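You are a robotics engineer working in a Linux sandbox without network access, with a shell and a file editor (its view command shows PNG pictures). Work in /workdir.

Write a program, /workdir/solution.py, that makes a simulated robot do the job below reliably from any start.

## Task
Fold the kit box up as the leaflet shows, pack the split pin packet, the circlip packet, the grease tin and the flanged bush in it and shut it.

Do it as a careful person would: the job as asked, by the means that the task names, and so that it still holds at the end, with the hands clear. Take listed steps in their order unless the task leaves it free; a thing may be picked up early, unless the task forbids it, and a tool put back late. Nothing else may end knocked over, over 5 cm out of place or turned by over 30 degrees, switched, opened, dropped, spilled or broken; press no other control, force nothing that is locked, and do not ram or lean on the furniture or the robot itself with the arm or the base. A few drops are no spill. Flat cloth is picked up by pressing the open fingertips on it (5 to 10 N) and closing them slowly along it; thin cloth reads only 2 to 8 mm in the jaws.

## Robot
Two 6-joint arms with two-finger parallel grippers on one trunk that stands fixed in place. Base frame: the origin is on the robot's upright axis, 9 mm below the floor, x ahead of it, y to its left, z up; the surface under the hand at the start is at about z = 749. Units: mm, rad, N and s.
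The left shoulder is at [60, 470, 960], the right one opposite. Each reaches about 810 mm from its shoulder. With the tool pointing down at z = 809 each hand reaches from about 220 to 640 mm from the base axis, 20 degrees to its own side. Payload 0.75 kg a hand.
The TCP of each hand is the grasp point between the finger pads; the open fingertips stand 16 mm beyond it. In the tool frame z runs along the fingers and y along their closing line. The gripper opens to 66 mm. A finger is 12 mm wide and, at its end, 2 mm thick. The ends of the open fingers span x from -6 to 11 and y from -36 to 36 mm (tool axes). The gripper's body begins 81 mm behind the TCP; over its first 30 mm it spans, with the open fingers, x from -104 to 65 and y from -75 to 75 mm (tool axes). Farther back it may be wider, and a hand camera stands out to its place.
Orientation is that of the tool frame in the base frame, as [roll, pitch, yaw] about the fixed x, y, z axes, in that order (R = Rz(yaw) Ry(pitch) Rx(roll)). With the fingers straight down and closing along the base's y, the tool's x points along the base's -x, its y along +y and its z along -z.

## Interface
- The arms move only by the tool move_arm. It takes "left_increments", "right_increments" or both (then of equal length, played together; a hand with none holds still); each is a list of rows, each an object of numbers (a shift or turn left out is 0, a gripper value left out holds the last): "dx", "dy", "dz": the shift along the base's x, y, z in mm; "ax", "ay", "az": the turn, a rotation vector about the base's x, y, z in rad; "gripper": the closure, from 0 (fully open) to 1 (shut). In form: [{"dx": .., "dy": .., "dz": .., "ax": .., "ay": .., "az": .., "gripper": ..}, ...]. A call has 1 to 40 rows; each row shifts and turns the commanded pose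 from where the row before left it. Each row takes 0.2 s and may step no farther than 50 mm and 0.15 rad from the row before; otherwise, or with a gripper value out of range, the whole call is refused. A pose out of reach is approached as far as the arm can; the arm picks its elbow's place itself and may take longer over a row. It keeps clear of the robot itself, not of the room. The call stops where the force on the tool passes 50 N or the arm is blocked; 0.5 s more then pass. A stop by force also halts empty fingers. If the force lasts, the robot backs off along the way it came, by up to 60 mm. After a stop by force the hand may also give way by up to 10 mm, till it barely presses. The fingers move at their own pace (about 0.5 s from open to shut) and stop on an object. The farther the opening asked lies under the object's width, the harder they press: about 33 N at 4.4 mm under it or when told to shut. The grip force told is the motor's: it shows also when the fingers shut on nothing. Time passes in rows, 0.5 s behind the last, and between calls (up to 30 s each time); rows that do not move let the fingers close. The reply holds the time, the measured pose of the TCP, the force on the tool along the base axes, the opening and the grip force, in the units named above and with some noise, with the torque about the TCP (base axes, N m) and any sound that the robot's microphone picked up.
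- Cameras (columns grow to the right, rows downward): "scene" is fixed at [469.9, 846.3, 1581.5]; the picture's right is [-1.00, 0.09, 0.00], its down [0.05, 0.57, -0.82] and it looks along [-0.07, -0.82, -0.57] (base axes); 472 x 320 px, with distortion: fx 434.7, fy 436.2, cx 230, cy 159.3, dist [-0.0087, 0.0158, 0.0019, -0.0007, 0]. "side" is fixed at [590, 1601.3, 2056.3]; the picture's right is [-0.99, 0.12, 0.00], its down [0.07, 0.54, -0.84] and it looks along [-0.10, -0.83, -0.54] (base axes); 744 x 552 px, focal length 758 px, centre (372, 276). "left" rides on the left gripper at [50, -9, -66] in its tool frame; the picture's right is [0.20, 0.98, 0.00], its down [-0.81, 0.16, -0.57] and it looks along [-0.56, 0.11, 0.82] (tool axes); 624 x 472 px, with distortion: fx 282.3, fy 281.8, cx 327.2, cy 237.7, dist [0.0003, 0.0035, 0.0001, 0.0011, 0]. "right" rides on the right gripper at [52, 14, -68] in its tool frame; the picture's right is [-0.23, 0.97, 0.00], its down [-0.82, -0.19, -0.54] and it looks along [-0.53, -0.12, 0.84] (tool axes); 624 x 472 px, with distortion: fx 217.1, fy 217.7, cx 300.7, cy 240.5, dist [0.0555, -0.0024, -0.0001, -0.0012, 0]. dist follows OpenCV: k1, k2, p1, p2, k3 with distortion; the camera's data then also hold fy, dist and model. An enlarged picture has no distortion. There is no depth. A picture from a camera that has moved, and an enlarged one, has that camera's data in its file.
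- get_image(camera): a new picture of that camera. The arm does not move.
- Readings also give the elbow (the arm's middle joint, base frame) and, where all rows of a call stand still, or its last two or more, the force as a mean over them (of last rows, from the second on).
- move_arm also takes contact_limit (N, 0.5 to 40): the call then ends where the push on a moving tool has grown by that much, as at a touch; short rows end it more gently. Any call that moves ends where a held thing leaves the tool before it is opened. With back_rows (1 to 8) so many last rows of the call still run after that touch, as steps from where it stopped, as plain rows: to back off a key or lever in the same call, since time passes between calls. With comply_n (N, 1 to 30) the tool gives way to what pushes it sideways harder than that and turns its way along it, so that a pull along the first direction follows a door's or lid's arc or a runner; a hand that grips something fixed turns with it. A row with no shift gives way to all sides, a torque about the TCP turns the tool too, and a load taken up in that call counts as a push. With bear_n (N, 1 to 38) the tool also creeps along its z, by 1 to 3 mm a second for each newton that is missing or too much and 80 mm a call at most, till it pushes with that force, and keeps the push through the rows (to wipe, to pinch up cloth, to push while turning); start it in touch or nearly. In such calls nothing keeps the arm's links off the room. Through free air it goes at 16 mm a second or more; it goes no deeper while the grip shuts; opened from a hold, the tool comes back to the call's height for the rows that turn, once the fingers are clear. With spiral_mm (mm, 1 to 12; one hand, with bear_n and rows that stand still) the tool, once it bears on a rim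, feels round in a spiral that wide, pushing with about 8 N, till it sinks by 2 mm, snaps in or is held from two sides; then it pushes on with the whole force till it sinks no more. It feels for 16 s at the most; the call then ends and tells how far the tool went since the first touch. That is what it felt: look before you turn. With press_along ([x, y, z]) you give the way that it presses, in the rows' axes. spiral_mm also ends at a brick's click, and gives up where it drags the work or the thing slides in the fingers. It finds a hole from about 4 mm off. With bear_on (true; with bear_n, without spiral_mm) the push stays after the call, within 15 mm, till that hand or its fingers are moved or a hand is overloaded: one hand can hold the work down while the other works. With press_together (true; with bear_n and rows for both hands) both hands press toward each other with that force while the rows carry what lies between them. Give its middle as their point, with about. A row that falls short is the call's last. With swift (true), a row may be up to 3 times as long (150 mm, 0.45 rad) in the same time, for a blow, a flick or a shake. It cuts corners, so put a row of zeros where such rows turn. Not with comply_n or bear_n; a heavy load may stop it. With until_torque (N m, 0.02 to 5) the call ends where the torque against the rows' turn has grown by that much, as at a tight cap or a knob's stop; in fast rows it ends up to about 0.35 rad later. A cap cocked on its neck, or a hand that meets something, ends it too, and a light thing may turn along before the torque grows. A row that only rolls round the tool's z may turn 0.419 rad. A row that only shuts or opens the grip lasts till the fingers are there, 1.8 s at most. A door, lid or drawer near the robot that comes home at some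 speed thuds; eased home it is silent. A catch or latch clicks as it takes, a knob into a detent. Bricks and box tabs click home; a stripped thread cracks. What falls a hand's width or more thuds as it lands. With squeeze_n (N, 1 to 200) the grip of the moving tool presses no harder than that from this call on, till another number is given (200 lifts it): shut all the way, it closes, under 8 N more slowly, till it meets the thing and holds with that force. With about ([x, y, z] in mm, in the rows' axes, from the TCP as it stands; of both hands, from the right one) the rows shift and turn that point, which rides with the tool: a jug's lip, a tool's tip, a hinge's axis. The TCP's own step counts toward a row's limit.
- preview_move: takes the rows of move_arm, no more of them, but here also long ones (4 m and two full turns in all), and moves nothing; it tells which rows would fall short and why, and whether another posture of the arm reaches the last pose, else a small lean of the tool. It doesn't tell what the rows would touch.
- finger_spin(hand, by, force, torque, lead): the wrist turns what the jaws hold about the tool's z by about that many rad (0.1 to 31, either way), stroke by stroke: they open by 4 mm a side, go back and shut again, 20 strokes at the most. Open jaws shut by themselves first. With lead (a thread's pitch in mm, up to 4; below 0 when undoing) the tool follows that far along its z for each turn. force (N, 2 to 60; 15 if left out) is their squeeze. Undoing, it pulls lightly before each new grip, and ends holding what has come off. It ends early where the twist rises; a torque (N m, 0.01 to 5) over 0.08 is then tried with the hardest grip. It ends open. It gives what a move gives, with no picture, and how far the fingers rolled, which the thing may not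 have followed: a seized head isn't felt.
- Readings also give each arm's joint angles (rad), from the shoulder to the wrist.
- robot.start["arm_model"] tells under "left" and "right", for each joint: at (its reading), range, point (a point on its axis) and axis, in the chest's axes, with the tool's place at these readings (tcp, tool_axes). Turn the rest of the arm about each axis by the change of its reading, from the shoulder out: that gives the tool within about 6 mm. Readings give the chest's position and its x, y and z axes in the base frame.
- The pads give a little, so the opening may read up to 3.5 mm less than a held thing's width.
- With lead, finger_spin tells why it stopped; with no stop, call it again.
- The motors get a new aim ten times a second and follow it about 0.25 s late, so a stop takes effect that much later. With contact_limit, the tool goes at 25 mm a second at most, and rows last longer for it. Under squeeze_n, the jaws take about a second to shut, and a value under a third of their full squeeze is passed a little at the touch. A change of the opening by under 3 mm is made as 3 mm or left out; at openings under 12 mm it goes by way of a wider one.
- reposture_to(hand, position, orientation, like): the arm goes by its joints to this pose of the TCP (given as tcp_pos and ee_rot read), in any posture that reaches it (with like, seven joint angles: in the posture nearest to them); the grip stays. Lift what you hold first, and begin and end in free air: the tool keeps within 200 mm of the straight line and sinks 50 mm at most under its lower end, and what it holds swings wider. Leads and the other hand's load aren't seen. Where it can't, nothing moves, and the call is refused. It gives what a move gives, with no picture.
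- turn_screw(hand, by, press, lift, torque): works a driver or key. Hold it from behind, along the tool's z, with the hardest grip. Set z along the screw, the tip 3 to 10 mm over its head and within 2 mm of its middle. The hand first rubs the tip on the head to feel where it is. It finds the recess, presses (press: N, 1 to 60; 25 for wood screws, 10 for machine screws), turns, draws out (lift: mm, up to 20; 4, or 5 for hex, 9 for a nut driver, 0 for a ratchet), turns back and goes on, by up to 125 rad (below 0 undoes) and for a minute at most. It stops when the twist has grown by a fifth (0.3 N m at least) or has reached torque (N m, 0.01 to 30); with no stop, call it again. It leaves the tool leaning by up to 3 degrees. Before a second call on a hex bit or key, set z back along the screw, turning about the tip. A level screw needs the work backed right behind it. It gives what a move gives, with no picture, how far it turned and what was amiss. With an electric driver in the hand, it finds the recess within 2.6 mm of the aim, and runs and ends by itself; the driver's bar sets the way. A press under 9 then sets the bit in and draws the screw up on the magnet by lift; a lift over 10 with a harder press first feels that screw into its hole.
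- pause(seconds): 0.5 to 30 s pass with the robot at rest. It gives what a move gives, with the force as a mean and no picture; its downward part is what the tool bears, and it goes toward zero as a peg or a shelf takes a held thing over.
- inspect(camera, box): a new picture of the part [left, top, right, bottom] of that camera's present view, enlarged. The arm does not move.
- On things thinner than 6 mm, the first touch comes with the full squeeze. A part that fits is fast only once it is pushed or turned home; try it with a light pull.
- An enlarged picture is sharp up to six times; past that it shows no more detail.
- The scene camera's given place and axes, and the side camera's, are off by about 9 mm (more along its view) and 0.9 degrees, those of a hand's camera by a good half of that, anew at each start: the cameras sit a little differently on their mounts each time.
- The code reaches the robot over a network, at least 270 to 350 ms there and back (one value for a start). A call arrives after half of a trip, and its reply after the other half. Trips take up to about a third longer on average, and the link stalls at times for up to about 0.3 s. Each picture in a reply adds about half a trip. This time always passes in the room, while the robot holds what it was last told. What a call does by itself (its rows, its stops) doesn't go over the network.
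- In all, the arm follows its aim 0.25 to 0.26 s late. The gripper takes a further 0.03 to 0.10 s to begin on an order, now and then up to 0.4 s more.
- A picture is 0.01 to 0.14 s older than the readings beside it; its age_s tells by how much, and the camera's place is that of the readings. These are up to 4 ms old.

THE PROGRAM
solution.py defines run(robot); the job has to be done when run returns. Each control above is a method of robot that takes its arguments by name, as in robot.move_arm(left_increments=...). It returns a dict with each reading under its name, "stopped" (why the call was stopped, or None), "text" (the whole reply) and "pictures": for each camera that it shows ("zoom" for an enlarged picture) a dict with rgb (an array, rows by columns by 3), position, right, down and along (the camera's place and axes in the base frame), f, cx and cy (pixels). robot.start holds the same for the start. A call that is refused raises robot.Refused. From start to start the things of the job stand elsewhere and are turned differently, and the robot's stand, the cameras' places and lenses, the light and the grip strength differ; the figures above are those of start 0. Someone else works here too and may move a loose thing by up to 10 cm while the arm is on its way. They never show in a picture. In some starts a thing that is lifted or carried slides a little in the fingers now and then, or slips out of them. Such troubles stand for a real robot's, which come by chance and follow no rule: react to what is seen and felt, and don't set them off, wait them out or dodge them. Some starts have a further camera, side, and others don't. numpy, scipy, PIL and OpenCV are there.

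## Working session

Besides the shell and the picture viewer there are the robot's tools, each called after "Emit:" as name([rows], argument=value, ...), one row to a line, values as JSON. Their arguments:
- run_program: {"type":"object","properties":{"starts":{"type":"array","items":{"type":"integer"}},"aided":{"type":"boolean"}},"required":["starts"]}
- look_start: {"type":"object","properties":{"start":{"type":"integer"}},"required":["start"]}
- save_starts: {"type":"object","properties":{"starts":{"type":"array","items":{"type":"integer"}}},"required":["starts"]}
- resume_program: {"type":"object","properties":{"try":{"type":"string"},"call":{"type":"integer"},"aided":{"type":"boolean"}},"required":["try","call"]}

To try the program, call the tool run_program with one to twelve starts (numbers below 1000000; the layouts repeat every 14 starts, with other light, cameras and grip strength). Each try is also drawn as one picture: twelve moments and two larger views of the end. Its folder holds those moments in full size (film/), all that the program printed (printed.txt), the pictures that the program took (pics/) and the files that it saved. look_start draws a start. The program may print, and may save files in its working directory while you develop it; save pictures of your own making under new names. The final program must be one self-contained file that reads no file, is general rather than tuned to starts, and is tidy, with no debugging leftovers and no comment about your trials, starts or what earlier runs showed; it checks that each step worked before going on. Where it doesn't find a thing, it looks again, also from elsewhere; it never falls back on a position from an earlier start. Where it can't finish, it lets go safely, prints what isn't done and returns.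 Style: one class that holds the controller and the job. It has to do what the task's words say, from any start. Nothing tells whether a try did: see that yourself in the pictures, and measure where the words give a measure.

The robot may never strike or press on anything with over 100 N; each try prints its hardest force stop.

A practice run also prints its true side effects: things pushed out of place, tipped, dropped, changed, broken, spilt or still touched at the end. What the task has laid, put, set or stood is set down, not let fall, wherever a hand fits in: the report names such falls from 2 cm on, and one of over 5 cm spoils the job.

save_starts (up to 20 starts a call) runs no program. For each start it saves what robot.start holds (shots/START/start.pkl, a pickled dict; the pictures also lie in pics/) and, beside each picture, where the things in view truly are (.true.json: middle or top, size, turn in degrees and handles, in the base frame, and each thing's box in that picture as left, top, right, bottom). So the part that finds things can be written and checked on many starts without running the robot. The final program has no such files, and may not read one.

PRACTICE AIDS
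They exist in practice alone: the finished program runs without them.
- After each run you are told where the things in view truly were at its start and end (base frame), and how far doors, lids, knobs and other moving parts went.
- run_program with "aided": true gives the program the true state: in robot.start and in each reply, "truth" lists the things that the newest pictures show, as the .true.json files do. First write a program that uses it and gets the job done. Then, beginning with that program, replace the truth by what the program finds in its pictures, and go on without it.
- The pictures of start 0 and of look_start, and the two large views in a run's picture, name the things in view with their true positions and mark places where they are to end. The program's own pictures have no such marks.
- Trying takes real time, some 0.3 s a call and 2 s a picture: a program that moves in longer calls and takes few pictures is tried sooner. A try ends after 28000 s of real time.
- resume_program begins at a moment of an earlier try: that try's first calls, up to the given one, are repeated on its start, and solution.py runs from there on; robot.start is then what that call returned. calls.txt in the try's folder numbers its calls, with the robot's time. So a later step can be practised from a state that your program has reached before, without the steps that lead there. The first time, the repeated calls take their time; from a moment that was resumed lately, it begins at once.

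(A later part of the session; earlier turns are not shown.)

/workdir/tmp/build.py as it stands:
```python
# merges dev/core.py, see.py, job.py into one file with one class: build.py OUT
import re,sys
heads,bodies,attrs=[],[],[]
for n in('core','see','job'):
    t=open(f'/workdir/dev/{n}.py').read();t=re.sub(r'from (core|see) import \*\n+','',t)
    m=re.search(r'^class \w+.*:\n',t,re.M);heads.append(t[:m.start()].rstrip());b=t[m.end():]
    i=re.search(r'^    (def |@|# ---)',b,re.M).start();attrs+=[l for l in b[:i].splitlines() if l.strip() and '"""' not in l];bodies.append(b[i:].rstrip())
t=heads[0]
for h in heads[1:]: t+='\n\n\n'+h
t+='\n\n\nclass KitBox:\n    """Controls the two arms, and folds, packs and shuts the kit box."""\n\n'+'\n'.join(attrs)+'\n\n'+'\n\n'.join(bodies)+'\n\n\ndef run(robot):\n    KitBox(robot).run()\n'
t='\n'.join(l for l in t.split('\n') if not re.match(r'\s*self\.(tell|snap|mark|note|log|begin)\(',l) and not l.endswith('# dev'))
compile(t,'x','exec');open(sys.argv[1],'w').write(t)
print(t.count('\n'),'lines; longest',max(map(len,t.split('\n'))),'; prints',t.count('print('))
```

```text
truly, at the start (base frame, mm): kit box middle [341.0, -181.0, 751.0], turned -128.0 degrees; split pin packet middle [534.0, 71.0, 762.0], turned -177.0 degrees; kit box inside top [343.0, -182.0, 752.0], turned -128.0 degrees; circlip packet middle [486.0, -7.0, 761.0], turned -80.0 degrees; grease tin middle [404.0, 54.0, 762.0], turned 139.0 degrees; flanged bush middle [476.0, 135.0, 761.0], turned -98.0 degrees; kit box back wall middle [417.0, -241.0, 751.0], turned to -0.0 degrees (shut 90.0, open 0.0); kit box left side middle [420.0, -82.0, 751.0], turned to 0.0 degrees (shut 90.0, open 0.0); kit box left back ear middle [495.0, -142.0, 751.0],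 turned to 0.0 degrees (shut 90.0, open 0.0); kit box front wall middle [266.0, -121.0, 751.0], turned to -0.0 degrees (shut 90.0, open 0.0); kit box left front ear middle [343.0, -22.0, 751.0], turned to -0.0 degrees (shut 90.0, open 0.0); kit box wall top middle [244.0, -104.0, 751.0], turned to -0.0 degrees (shut 90.0, open 0.0); kit box right side middle [263.0, -280.0, 751.0], turned to 0.0 degrees (shut 90.0, open 0.0); kit box lid middle [488.0, -297.0, 751.0], turned to 0.0 degrees (shut 90.0, open 0.0); kit box inner wall middle [223.0, -87.0, 751.0], turned to -0.0 degrees (shut 90.0, open 0.0); kit box right back ear middle [338.0, -339.0, 751.0], turned to 0.0 degrees (shut 90.0, open 0.0)
truly, at the end (base frame, mm): kit box middle [323.0, -139.0, 751.0], turned -152.0 degrees; split pin packet middle [372.0, -119.0, 761.0], turned 124.0 degrees; kit box inside top [324.0, -140.0, 752.0], turned -152.0 degrees; circlip packet middle [282.0, -177.0, 761.0], turned -62.0 degrees; grease tin middle [334.0, -167.0, 761.0], turned 52.0 degrees; flanged bush middle [314.0, -122.0, 760.0], turned -34.0 degrees; kit box right back ear middle [289.0, -234.0, 775.0], turned to 89.4 degrees (shut 90.0, open 0.0); kit box back wall middle [357.0, -203.0, 775.0], turned to 87.5 degrees (shut 90.0, open 0.0); kit box lid middle [326.0, -145.0, 799.0], turned to 93.2 degrees (shut 90.0, open 0.0); kit box right lid wing middle [240.0, -187.0, 780.0], turned to 93.4 degrees (shut 90.0, open 0.0); kit box left back ear middle [420.0, -165.0, 775.0], turned to 89.4 degrees (shut 90.0, open 0.0); kit box right side middle [233.0, -186.0, 775.0], turned to 89.3 degrees (shut 90.0, open 0.0); kit box leaflet middle [624.0, -558.0, 882.0], turned -136.0 degrees; kit box left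 lid wing middle [408.0, -99.0, 781.0], turned to 99.0 degrees (shut 90.0, open 0.0); kit box wall top middle [291.0, -78.0, 800.0], turned to 87.9 degrees (shut 90.0, open 0.0); kit box left side middle [413.0, -92.0, 775.0], turned to 89.3 degrees (shut 90.0, open 0.0)
truly, parts that move: kit box back wall turns from 90 (shut) to 0 (open) degrees: -0 at the start, -0.7 to 90.5 on the way, 87.5 at the end; kit box left side turns from 90 (shut) to 0 (open) degrees: 0 at the start, 0 to 137.4 on the way, 89.3 at the end; kit box left back ear turns from 90 (shut) to 0 (open) degrees: 0 at the start, -4.2 to 137.8 on the way, 89.4 at the end; kit box front wall turns from 90 (shut) to 0 (open) degrees: -0 at the start, -1.2 to 90.6 on the way, 89.4 at the end; kit box left front ear turns from 90 (shut) to 0 (open) degrees: -0 at the start, -4.1 to 137.5 on the way, 89.6 at the end; kit box wall top turns from 90 (shut) to 0 (open) degrees: -0 at the start, -0.2 to 98.4 on the way, 87.9 at the end; kit box right side turns from 90 (shut) to 0 (open) degrees: 0 at the start, 0 to 136.9 on the way, 89.3 at the end; kit box lid turns from 90 (shut) to 0 (open) degrees: 0 at the start, -1.4 to 93.2 on the way, 93.2 at the end
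DONE {'Rbe': 89, 'back': 88, 'lid': 93, 'Rw': 93, 'Lbe': 89, 'Rs': 89, 'Lw': 99, 'top': 88, 'Ls': 89}

start 180: the program ran to its end; ended at 1806 s after 831 calls; force stops 0; side effects: none; picture: runs/082_start180/film.png
truly, at the start (base frame, mm): kit box middle [314.0, -124.0, 733.0], turned -106.0 degrees; split pin packet middle [493.0, 189.0, 745.0], turned -153.0 degrees; kit box inside top [316.0, -125.0, 734.0], turned -106.0 degrees; circlip packet middle [491.0, 112.0, 744.0], turned 10.0 degrees; grease tin middle [369.0, 119.0, 743.0], turned 94.0 degrees; flanged bush middle [357.0, 216.0, 744.0], turned -6.0 degrees; service kit tray middle [431.0, 165.0, 738.0], turned -92.0 degrees; kit box front wall middle [222.0, -97.0, 733.0], turned to -0.0 degrees (shut 90.0, open 0.0); kit box wall top middle [195.0, -89.0, 733.0], turned to -0.0 degrees (shut 90.0, open 0.0); kit box left side middle [350.0, -3.0, 733.0], turned to 0.0 degrees (shut 90.0, open 0.0); kit box left front ear middle [256.0, 24.0, 733.0], turned to -0.0 degrees (shut 90.0, open 0.0); kit box inner wall middle [169.0, -81.0, 733.0], turned to -0.0 degrees (shut 90.0, open 0.0); kit box back wall middle [407.0, -151.0, 733.0], turned to -0.0 degrees (shut 90.0, open 0.0); kit box right side middle [279.0, -245.0, 733.0], turned to 0.0 degrees (shut 90.0, open 0.0); kit box right front ear middle [185.0, -218.0, 733.0], turned to -0.0 degrees (shut 90.0, open 0.0); kit box left back ear middle [442.0, -30.0, 733.0], turned to 0.0 degrees (shut 90.0, open 0.0)
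truly, at the end (base frame, mm): kit box middle [315.0, -109.0, 733.0], turned -139.0 degrees; split pin packet middle [360.0, -78.0, 744.0], turned -44.0 degrees; kit box inside top [317.0, -110.0, 734.0], turned -139.0 degrees; circlip packet middle [278.0, -149.0, 743.0], turned -55.0 degrees; grease tin middle [297.0, -88.0, 742.0], turned -178.0 degrees; flanged bush middle [332.0, -131.0, 743.0], turned -79.0 degrees; kit box right back ear middle [304.0, -209.0, 757.0], turned to 89.4 degrees (shut 90.0, open 0.0); kit box back wall middle [363.0, -164.0, 757.0], turned to 87.4 degrees (shut 90.0, open 0.0); service kit tray middle [431.0, 165.0, 738.0], turned -92.0 degrees; kit box right lid wing middle [246.0, -173.0, 764.0], turned to 97.8 degrees (shut 90.0, open 0.0); kit box right side middle [238.0, -175.0, 757.0], turned to 89.2 degrees (shut 90.0, open 0.0); kit box lid middle [320.0, -114.0, 782.0], turned to 92.3 degrees (shut 90.0, open 0.0); kit box left back ear middle [416.0, -112.0, 757.0], turned to 89.4 degrees (shut 90.0, open 0.0); kit box right front ear middle [216.0, -104.0, 758.0], turned to 89.6 degrees (shut 90.0, open 0.0); kit box wall top middle [271.0, -57.0, 782.0], turned to 90.3 degrees (shut 90.0, open 0.0); kit box left front ear middle [326.0, -9.0, 758.0], turned to 89.6 degrees (shut 90.0, open 0.0)
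truly, parts that move: kit box front wall turns from 90 (shut) to 0 (open) degrees: -0 at the start, -1.6 to 90.5 on the way, 89.4 at the end; kit box wall top turns from 90 (shut) to 0 (open) degrees: -0 at the start, -0.1 to 98.4 on the way, 90.3 at the end; kit box left side turns from 90 (shut) to 0 (open) degrees: 0 at the start, 0 to 136.4 on the way, 89.2 at the end; kit box left front ear turns from 90 (shut) to 0 (open) degrees: -0 at the start, -2.6 to 137.8 on the way, 89.6 at the end; kit box inner wall turns from 90 (shut) to 0 (open) degrees: -0 at the start, -0.1 to 111.9 on the way, 88.8 at the end; kit box back wall turns from 90 (shut) to 0 (open) degrees: -0 at the start, -0.8 to 90.5 on the way, 87.4 at the end; kit box right side turns from 90 (shut) to 0 (open) degrees: 0 at the start, 0 to 136.9 on the way, 89.2 at the end; kit box right front ear turns from 90 (shut) to 0 (open) degrees: -0 at the start, -3.3 to 136.3 on the way, 89.6 at the end
pack part 4 of 4: the part is not in the fingers
DONE {'Rbe': 89, 'back': 87, 'Rw': 98, 'Rs': 89, 'lid': 92, 'Lbe': 89, 'Rfe': 90, 'top': 90, 'Lfe': 90}

start 177: the program ran to its end; ended at 2528 s after 1295 calls; force stops 0; side effects: kit pins was dropped, not set down; split pin packet was let fall 5 cm into its place; picture: runs/082_start177/film.png
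truly, at the start (base frame, mm): kit box middle [357.0, -153.0, 744.0], turned -129.0 degrees; split pin packet middle [605.0, 50.0, 756.0], turned 35.0 degrees; kit box inside top [358.0, -154.0, 746.0], turned -129.0 degrees; circlip packet middle [527.0, -5.0, 756.0], turned -157.0 degrees; grease tin middle [524.0, 129.0, 755.0], turned -94.0 degrees; flanged bush middle [470.0, 72.0, 756.0], turned -56.0 degrees; kit box back wall middle [432.0, -213.0, 744.0], turned to -0.0 degrees (shut 90.0, open 0.0); kit box right back ear middle [352.0, -311.0, 744.0], turned to 0.0 degrees (shut 90.0, open 0.0); kit box lid middle [502.0, -271.0, 744.0], turned to 0.0 degrees (shut 90.0, open 0.0); kit box right side middle [277.0, -251.0, 744.0], turned to 0.0 degrees (shut 90.0, open 0.0); kit box right lid wing middle [432.0, -362.0, 744.0], turned to 0.0 degrees (shut 90.0, open 0.0); kit box left back ear middle [510.0, -115.0, 744.0], turned to 0.0 degrees (shut 90.0, open 0.0); kit box left side middle [436.0, -55.0, 744.0], turned to 0.0 degrees (shut 90.0, open 0.0); kit box front wall middle [282.0, -92.0, 744.0], turned to -0.0 degrees (shut 90.0, open 0.0); kit box left lid wing middle [577.0, -183.0, 744.0], turned to 0.0 degrees (shut 90.0, open 0.0); kit box lid flap middle [569.0, -325.0, 744.0], turned to 0.0 degrees (shut 90.0, open 0.0)
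truly, at the end (base frame, mm): kit box middle [322.0, -115.0, 744.0], turned -150.0 degrees; split pin packet middle [454.0, -65.0, 764.0], turned -141.0 degrees; kit box inside top [323.0, -116.0, 746.0], turned -150.0 degrees; circlip packet middle [367.0, -90.0, 755.0], turned 126.0 degrees; grease tin middle [336.0, -141.0, 755.0], turned -135.0 degrees; flanged bush middle [310.0, -96.0, 755.0], turned -107.0 degrees; kit box lid flap middle [426.0, -297.0, 884.0], turned to 44.8 degrees (shut 90.0, open 0.0); kit box right lid wing middle [314.0, -291.0, 835.0], turned to 98.1 degrees (shut 90.0, open 0.0); kit box lid middle [401.0, -253.0, 819.0], turned to 4.0 degrees (shut 90.0, open 0.0); kit box left lid wing middle [478.0, -198.0, 835.0], turned to 99.6 degrees (shut 90.0, open 0.0); kit box right back ear middle [292.0, -213.0, 769.0], turned to 84.8 degrees (shut 90.0, open 0.0); kit box back wall middle [367.0, -194.0, 759.0], turned to 38.0 degrees (shut 90.0, open 0.0); kit box wall top middle [288.0, -55.0, 794.0], turned to 87.0 degrees (shut 90.0, open 0.0); kit box right side middle [233.0, -165.0, 769.0], turned to 89.1 degrees (shut 90.0, open 0.0); kit box left back ear middle [421.0, -139.0, 769.0], turned to 85.1 degrees (shut 90.0, open 0.0); kit box inner wall middle [290.0, -58.0, 770.0], turned to 92.2 degrees (shut 90.0, open 0.0)
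truly, parts that move: kit box back wall turns from 90 (shut) to 0 (open) degrees: -0 at the start, -0.8 to 84.4 on the way, 38 at the end; kit box right back ear turns from 90 (shut) to 0 (open) degrees: 0 at the start, -3.5 to 137.3 on the way, 84.8 at the end; kit box lid turns from 90 (shut) to 0 (open) degrees: 0 at the start, -1.7 to 15.2 on the way, 4 at the end; kit box right side turns from 90 (shut) to 0 (open) degrees: 0 at the start, 0 to 136.9 on the way, 89.1 at the end; kit box right lid wing turns from 90 (shut) to 0 (open) degrees: 0 at the start, 0 to 172 on the way, 98.1 at the end; kit box left back ear turns from 90 (shut) to 0 (open) degrees: 0 at the start, -3.1 to 138.1 on the way, 85.1 at the end; kit box left side turns from 90 (shut) to 0 (open) degrees: 0 at the start, 0 to 136.6 on the way, 89.3 at the end; kit box front wall turns from 90 (shut) to 0 (open) degrees: -0 at the start, -0.4 to 90.5 on the way, 89.4 at the end
pack part 4 of 4: the part is not where it was
pack part 4 of 4: no hand can take the part to the box
pack part 4 of 4: the part is not where it was
FAILED pack part 4 of 4

start 178: the program ran to its end; ended at 1484 s after 657 calls; force stops 0; side effects: none; picture: runs/082_start178/film.png
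truly, at the start (base frame, mm): kit box middle [372.0, -288.0, 734.0], turned -97.0 degrees; split pin packet middle [459.0, 75.0, 745.0], turned -105.0 degrees; kit box inside top [374.0, -288.0, 735.0], turned -97.0 degrees; circlip packet middle [419.0, -6.0, 746.0], turned 93.0 degrees; grease tin middle [335.0, 110.0, 745.0], turned 121.0 degrees; flanged bush middle [297.0, 26.0, 746.0], turned 98.0 degrees; kit box back wall middle [468.0, -299.0, 734.0], turned to -0.0 degrees (shut 90.0, open 0.0); kit box right side middle [357.0, -413.0, 734.0], turned to 0.0 degrees (shut 90.0, open 0.0); kit box right back ear middle [452.0, -424.0, 734.0], turned to 0.0 degrees (shut 90.0, open 0.0); kit box front wall middle [277.0, -276.0, 734.0], turned to -0.0 degrees (shut 90.0, open 0.0); kit box lid middle [558.0, -310.0, 734.0], turned to 0.0 degrees (shut 90.0, open 0.0); kit box left side middle [388.0, -163.0, 734.0], turned to 0.0 degrees (shut 90.0, open 0.0); service kit tray middle [373.0, 54.0, 739.0], turned -100.0 degrees; kit box left back ear middle [483.0, -174.0, 734.0], turned to 0.0 degrees (shut 90.0, open 0.0); kit box wall top middle [249.0, -273.0, 734.0], turned to -0.0 degrees (shut 90.0, open 0.0); kit box right front ear middle [261.0, -401.0, 734.0], turned to -0.0 degrees (shut 90.0, open 0.0)
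truly, at the end (base frame, mm): kit box middle [318.0, -214.0, 734.0], turned -132.0 degrees; split pin packet middle [369.0, -185.0, 745.0], turned 145.0 degrees; kit box inside top [320.0, -215.0, 735.0], turned -132.0 degrees; circlip packet middle [279.0, -254.0, 745.0], turned 145.0 degrees; grease tin middle [340.0, -238.0, 744.0], turned -30.0 degrees; flanged bush middle [302.0, -204.0, 745.0], turned 143.0 degrees; kit box right back ear middle [320.0, -315.0, 759.0], turned to 89.4 degrees (shut 90.0, open 0.0); kit box lid middle [324.0, -219.0, 784.0], turned to 91.9 degrees (shut 90.0, open 0.0); kit box right lid wing middle [258.0, -287.0, 765.0], turned to 97.9 degrees (shut 90.0, open 0.0); kit box back wall middle [373.0, -263.0, 759.0], turned to 87.4 degrees (shut 90.0, open 0.0); kit box right side middle [250.0, -290.0, 759.0], turned to 89.3 degrees (shut 90.0, open 0.0); kit box left back ear middle [419.0, -204.0, 759.0], turned to 89.4 degrees (shut 90.0, open 0.0); kit box wall top middle [267.0, -169.0, 783.0], turned to 90.4 degrees (shut 90.0, open 0.0); kit box right front ear middle [219.0, -223.0, 759.0], turned to 89.6 degrees (shut 90.0, open 0.0); kit box lid flap middle [273.0, -174.0, 764.0], turned to 87.6 degrees (shut 90.0, open 0.0); kit box inner wall middle [270.0, -171.0, 759.0], turned to 88.7 degrees (shut 90.0, open 0.0)
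truly, parts that move: kit box back wall turns from 90 (shut) to 0 (open) degrees: -0 at the start, -0.7 to 90.5 on the way, 87.4 at the end; kit box right side turns from 90 (shut) to 0 (open) degrees: 0 at the start, 0 to 136.2 on the way, 89.3 at the end; kit box right back ear turns from 90 (shut) to 0 (open) degrees: 0 at the start, -2.4 to 138 on the way, 89.4 at the end; kit box front wall turns from 90 (shut) to 0 (open) degrees: -0 at the start, -0.9 to 90.5 on the way, 89.4 at the end; kit box lid turns from 90 (shut) to 0 (open) degrees: 0 at the start, -0.9 to 91.9 on the way, 91.9 at the end; kit box left side turns from 90 (shut) to 0 (open) degrees: 0 at the start, 0 to 136.3 on the way, 89.3 at the end; kit box left back ear turns from 90 (shut) to 0 (open) degrees: 0 at the start, -2.5 to 136.8 on the way, 89.4 at the end; kit box wall top turns from 90 (shut) to 0 (open) degrees: -0 at the start, -0.1 to 98.4 on the way, 90.4 at the end
DONE {'Rbe': 89, 'lid': 92, 'Rw': 98, 'back': 87, 'Rs': 89, 'Lbe': 89, 'top': 90, 'Rfe': 90, 'flap': 88, 'inner': 89}
```

```bash
cd /workdir && ls && wc -l dev/*.py tmp/build.py
```

```text
dev
pics
runs
shots
solution.py
start0
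tmp
v.sh
   658 dev/core.py
   132 dev/dbg.py
    67 dev/flat.py
  1181 dev/job.py
    57 dev/kin.py
   202 dev/see.py
    13 tmp/build.py
  2310 total
```

```bash
cd /workdir && cat dev/see.py
```

```text
from core import *

TRAY = np.array([93.0, 112.0, 13.0])                   # half its sides along the rim, and the rim's height
TRAY_FLOOR, PART_HEIGHT = 3.5, 17.5
LEAFLET = np.array([210.0, 155.0, 265.0])              # half its width, and its top edge from its foot
SHAPES = {('front', 'top', 'inner'): ((0, 0, 0), (0, 30, 8), (25, 45, 10), (52, 50, 15), (52, 60, 50), (52, 45, 105), (90, 86, 94)),
          ('back', 'lid', 'flap'): ((0, 0, 0), (0, 0, 45), (20, 10, 48), (40, 6, 48), (40, 25, 55), (5, 25, 55), (48, 43, 55),
                                    (69, 47, 55), (86, 60, 55), (86, 79, 92), (89, 91, 86))}
GRID = lattice([(-240, 240), (-240, 240), (0, 0)], 1).reshape(481, 481, 3)
CORNERS = (np.repeat(range(len(PANELS)), 12),
           np.concatenate([np.c_[np.resize(panel[3], (12, 2)), [CARD / 2] * 12] for panel in PANELS.values()]))


def border(half, step):
    """Points round a rectangle, and the way out at each."""
    rows = [(side * half[k] * way + along * np.cross(way, EZ), side * way)
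            for k, way in enumerate((EX, EY)) for side in (1, -1)
            for along in np.linspace(6 - half[1 - k], half[1 - k] - 6, int(2 * half[1 - k] / step))]
    return np.array(rows).transpose(1, 0, 2)


def disc(radius):
    return cv2.getStructuringElement(cv2.MORPH_ELLIPSE, (2 * radius + 1,) * 2)


def outlines(mask):
    return cv2.findContours(mask, cv2.RETR_EXTERNAL, cv2.CHAIN_APPROX_NONE)[0]


class See(Core):
    fast = ()

    def find_leaflet(self, shots):
        """The middle of the leaflet's foot, by its bright border and its dark drawings."""
        marks = [(x, 4, 0, -1) for x in range(-200, 201, 20)]
        marks += [(210 * side, up, side, 0) for side in (1, -1) for up in (17, 50, 85, 145, 230)] * 2
        marks += [(x, up, 0, way) for x in range(60, 141, 20) for up, way in ((17, 1), (85, -1))]
        marks += [(middle + side * half, up, -side, 0) for side in (1, -1) for middle, half, up in (
            (100, 48, 50), (-100, 56, 50), (-52, 34, 145), (50, 30, 145), (150, 45, 145), (-150, 42, 230))]
        x, up, *ways = np.array(marks, float).T
        level = self.box[2, 3] * EZ
        share, place = self.search(shots, 'light', .04, np.c_[x, up / 2, up * .866] + level, np.c_[(*ways, 0 * x)],
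                                   ((0, 1200), (-1000, 600)), rad(np.arange(-210, -20, 2.5)), 8)
        self.share = share  # dev
        return place @ pose(place=level) if share > .3 else None

    def find_tray(self, shots, about, reach, taken=()):
        points, ways = border(TRAY, 10)
        points, ways, level = np.r_[points + 4 * ways, points - 4 * ways], np.r_[-ways, ways], self.box[2, 3] * EZ
        points += level + 11 * EZ
        for reach, yaws, step in ((reach, np.arange(-45, 45, 3), 4), (170, np.arange(-3, 4), 2.5)):
            share, about = self.search(shots, 'light', .015, points, ways, np.add.outer(about[:2, 3], (-reach, reach)),
                                       heading(about) + rad(yaws), step, taken=taken)
        self.share = share  # dev
        return about @ pose(place=level) if share > .2 else None

    def stand_out(self, shot, ground, zones, height):
        """Where, at a height over the ground, the picture differs from each zone's plain colour, and where it sees at all."""
        spots = self.pixels(shot, put(inv(shot['pose']) @ ground, GRID + height * EZ)).astype('f4')
        sight = cv2.remap(shot['free'], spots, None, cv2.INTER_NEAREST) > .99
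        view = np.log(cv2.GaussianBlur(cv2.remap(shot['rgb'], spots, None, cv2.INTER_LINEAR), (0, 0), .8) + 15.)
        zones = [zone for zone in zones if (sight & zone).sum() > 3000]
        odd = sight & np.any(zones, 0)
        for zone in zones:
            view -= np.median(view[sight & zone], 0)
            for _ in range(3):
                plain = sight & zone & (np.ptp(view, axis=2) < .15) & (np.abs(view.mean(2)) < .25)
                view -= (GRID + EZ) @ np.linalg.lstsq((GRID + EZ)[plain], view[plain], rcond=None)[0]
            odd &= ~zone | (np.hypot(np.ptp(view, axis=2), np.maximum(view.mean(2), 0)) > .25)
        odd = cv2.morphologyEx(cv2.morphologyEx(odd.astype('u1'), cv2.MORPH_CLOSE, disc(2)), cv2.MORPH_OPEN, disc(1))
        for ring in outlines(odd):
            cv2.fillPoly(odd, [cv2.convexHull(ring) if np.ptp(ring, axis=0).max() < 60 else ring], 1)
        return odd, sight

    def find_parts(self, shot, ground, zones):
        """The footprints of the parts that lie on a ground made of plain zones."""
        solid, sight = np.all([self.stand_out(shot, ground, zones, height) for height in (1, PART_HEIGHT)], 0).astype('u1')
        sight, parts = cv2.erode(sight, disc(2)), []
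        self.solid = solid.copy()  # dev
        for core in (13, 6):
            gap, owner = cv2.distanceTransformWithLabels(1 - cv2.erode(solid, disc(core)), cv2.DIST_L2, 5)
            for label in range(1, owner.max() + 1):
                blob = cv2.morphologyEx(solid * (owner == label) * (gap < 1.35 * core), cv2.MORPH_OPEN, disc(4))
                ring = max(outlines(blob), key=len)[:, 0, ::-1]
                middle, sides, angle = cv2.minAreaRect(GRID[tuple(ring.T)][:, :2].astype('f4'))
                if min(sides) < 58 and 30 < max(sides) < 82:
                    parts.append(dict(frame=ground @ pose(rz(rad(angle + 90 * (sides[0] > sides[1]))), (*middle, 0)),
                                      sides=np.sort(sides), whole=sight[tuple(ring.T)].all(),
                                      round=core > 6 and cv2.contourArea(cv2.convexHull(ring)) < .86 * sides[0] * sides[1]))
            solid *= gap > 1.5 * core
        return parts

    # ------------------------------------------------------------------ the half folded box

    def locate(self, shots, skip, reach, step):
        """Searches round the box's last place for where its rims fit best."""
        moves = lattice([(-reach, reach)] * 2 + [(-reach, reach)], step)
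        boxes = np.array([self.box @ pose(rz(a / 160), (x, y, 0)) for x, y, a in moves])
        score = -norm(moves, axis=1) / reach * .1
        for shot in shots:
            owner, flat, outward, alone = self.rims(shot, self.box, self.fold, 2)
            keep, frames, views = alone & ~np.isin(owner, skip), self.frames(self.fold), inv(shot['pose']) @ boxes
            inner, outer = (self.pixels(shot, self.folded(frames, owner, flat + way * outward)[keep] @ views[:, :3, :3].transpose(0, 2, 1)
                                        + views[:, None, :3, 3]) for way in (-step, step))
            score += (np.clip(sample(shot['hue'], inner) - sample(shot['hue'], outer), -.06, .06)
                      * sample(shot['free'], inner) * sample(shot['free'], outer)).sum(1)
        self.box = boxes[score.argmax()]

    def shadow(self, shot, fold):
        """The card's outline in a picture of a quarter of the size."""
        mask, view = np.zeros(shot['free'][::4, ::4].shape, 'u1'), inv(shot['pose']) @ self.box
        spots = self.pixels(shot, put(view, self.folded(self.frames(fold), *CORNERS)))
        for ring in np.clip(4 * spots, -1e5, 1e5).astype('i4').reshape(len(PANELS), -1, 2):
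            cv2.fillConvexPoly(mask, cv2.convexHull(ring), 1, shift=4)
        return mask > 0

    def tint(self, shot):
        """For each pixel of that size: its area in square cm, counted against the card where it lacks the card's colour."""
        hue, free, inside = shot['hue'][::4, ::4], shot['free'][::4, ::4] > .99, self.shadow(shot, self.fold)
        if min((free & inside).sum(), (free & ~inside).sum()) < 200:
            return 0 * hue
        card, ground = np.percentile(hue[free & inside], 60), np.percentile(hue[free & ~inside], 40)
        area = (.4 * norm(shot['pose'][:3, 3] - put(self.box, (0, 0, 25))) / shot['f']) ** 2
        return free * min(area, .2) * np.clip((4 * hue - 2 * card - 2 * ground) / max(card - ground, .06), -1, 1)

    def evidence(self, shots, fold):
        """How well the pictures bear these folds out, by the card's rims and its outline."""
        finds = [self.match(shot, self.box, fold, 2.5, 2) for shot in shots]
        return sum(2 * np.minimum(found['strength'] / 8, 1).sum() - .7 * len(found['sought'])
                   + .5 * shot['tint'][self.shadow(shot, fold)].sum() for shot, found in zip(shots, finds))

    def refine(self, shots, spread, reaches):
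        """Fits the box's place and folds to the rims; returns the share found and each fold's uncertainty."""
        box, fold = self.box, np.array([self.fold[name] for name in CREASES])
        scale = np.r_[.05, 8, 8, [spread[name] for name in CREASES], [1.2] * 3 * len(shots)]

        def errors(x):
            y = x * scale
            self.box, self.fold = box @ pose(rz(y[0]), (*y[1:3], 0)), dict(zip(CREASES, fold + y[3:3 + len(fold)]))
            frames = self.frames(self.fold)
            parts = [self.misses(shot, found, pose(place=slip) @ inv(shot['pose']) @ self.box, frames)
                     for shot, found, slip in zip(shots, finds, y[3 + len(fold):].reshape(-1, 3))]
            gaps = np.concatenate(parts) / reach * 3
            return np.r_[np.sign(gaps) * np.sqrt(np.log1p(gaps ** 2)) * .7, x]
        x = np.zeros(len(scale))
        for reach in reaches:
            finds = [self.match(shot, self.box, self.fold, reach) for shot in shots]
            fit = least_squares(errors, x, max_nfev=8)
            x = fit.x
            rest = errors(x)[:-len(x)]
        doubt = np.sqrt(np.diag(inv(fit.jac.T @ fit.jac))) * scale
        return (np.abs(rest) < .8).sum() / (sum(len(found['sought']) for found in finds) + 30), dict(zip(CREASES, doubt[3:]))

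    def fit(self, shots, changed):
        """The box's place and folds from pictures, where the creases named may be far from their guess."""
        moving = set(changed)
        for name in CREASES:
            if PANELS[name][0] in moving:
                moving.add(name)
        skip, start = [k for k, name in enumerate(PANELS) if name in moving], (self.box, self.fold)
        for reach, step in ((24, 4), (126, 7)):
            self.box, self.fold = start
            self.locate(shots, skip, reach, step)
            self.refine(shots, dict.fromkeys(CREASES, .5), (6, 3))
            for shot in shots:
                shot['tint'] = self.tint(shot)
            for name in sorted(changed, key=CREASES.index) + [name for name in CREASES if name not in self.fast]:
                guess, rate = start[1][name], .12 if name in changed else .3
                angles = {self.fold[name], *np.arange(0, max(guess + 25, 30 * (name in changed)), 5 if name in changed else 8.)}
                self.fold = max(({**self.fold, name: angle} for angle in angles),
                                key=lambda fold: self.evidence(shots, fold) - rate * min(abs(fold[name] - guess), 30)
                                - 4 * (name not in changed and fold[name] != self.fold[name]))
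            loose = [name for name in CREASES if name in changed or abs(self.fold[name] - start[1][name]) > 3]
            share, doubt = self.refine(shots, {name: 8 if name in loose else 1 for name in CREASES}, (5, 3, 2))
            if share > .35:
                break
        self.fold = {name: start[1][name] if name in self.fast else angle * (angle > 3.5) for name, angle in self.fold.items()}
        return share, doubt

    def refit(self, shots):
        """As fit, for a box that may have sprung into any of its usual shapes."""
        self.fit(shots, ())
        for names, shapes in SHAPES.items():
            if names[0] not in self.fast:
                self.fold = max([self.fold] + [{**self.fold, **dict(zip(names, shape))} for shape in shapes],
                                key=lambda fold: self.evidence(shots, fold))
                self.fit(shots, names)

    def glance(self):
        middle = put(self.box, (0, 50, 25))
        shots = [self.shoot(camera, middle, 240) for camera in self.fixed]
        for hand in HANDS:
            if not shots or unit(put(inv(self.tip(hand) @ inv(TIP) @ self.mount[hand]), middle))[2] > .3 and norm((self.tip(hand)[:3, 3] - middle)[:2]) < 330:
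                shots.append(self.shoot(hand))
        return shots

    def look(self, expect=(), place=None):
        """Brings the box's place and folds up to date, from what is expected and what the cameras show."""
        self.fold.update(expect)
        self.box = self.box if place is None else place
        if not self.dry:
            self.fit(self.glance(), list(expect))
```

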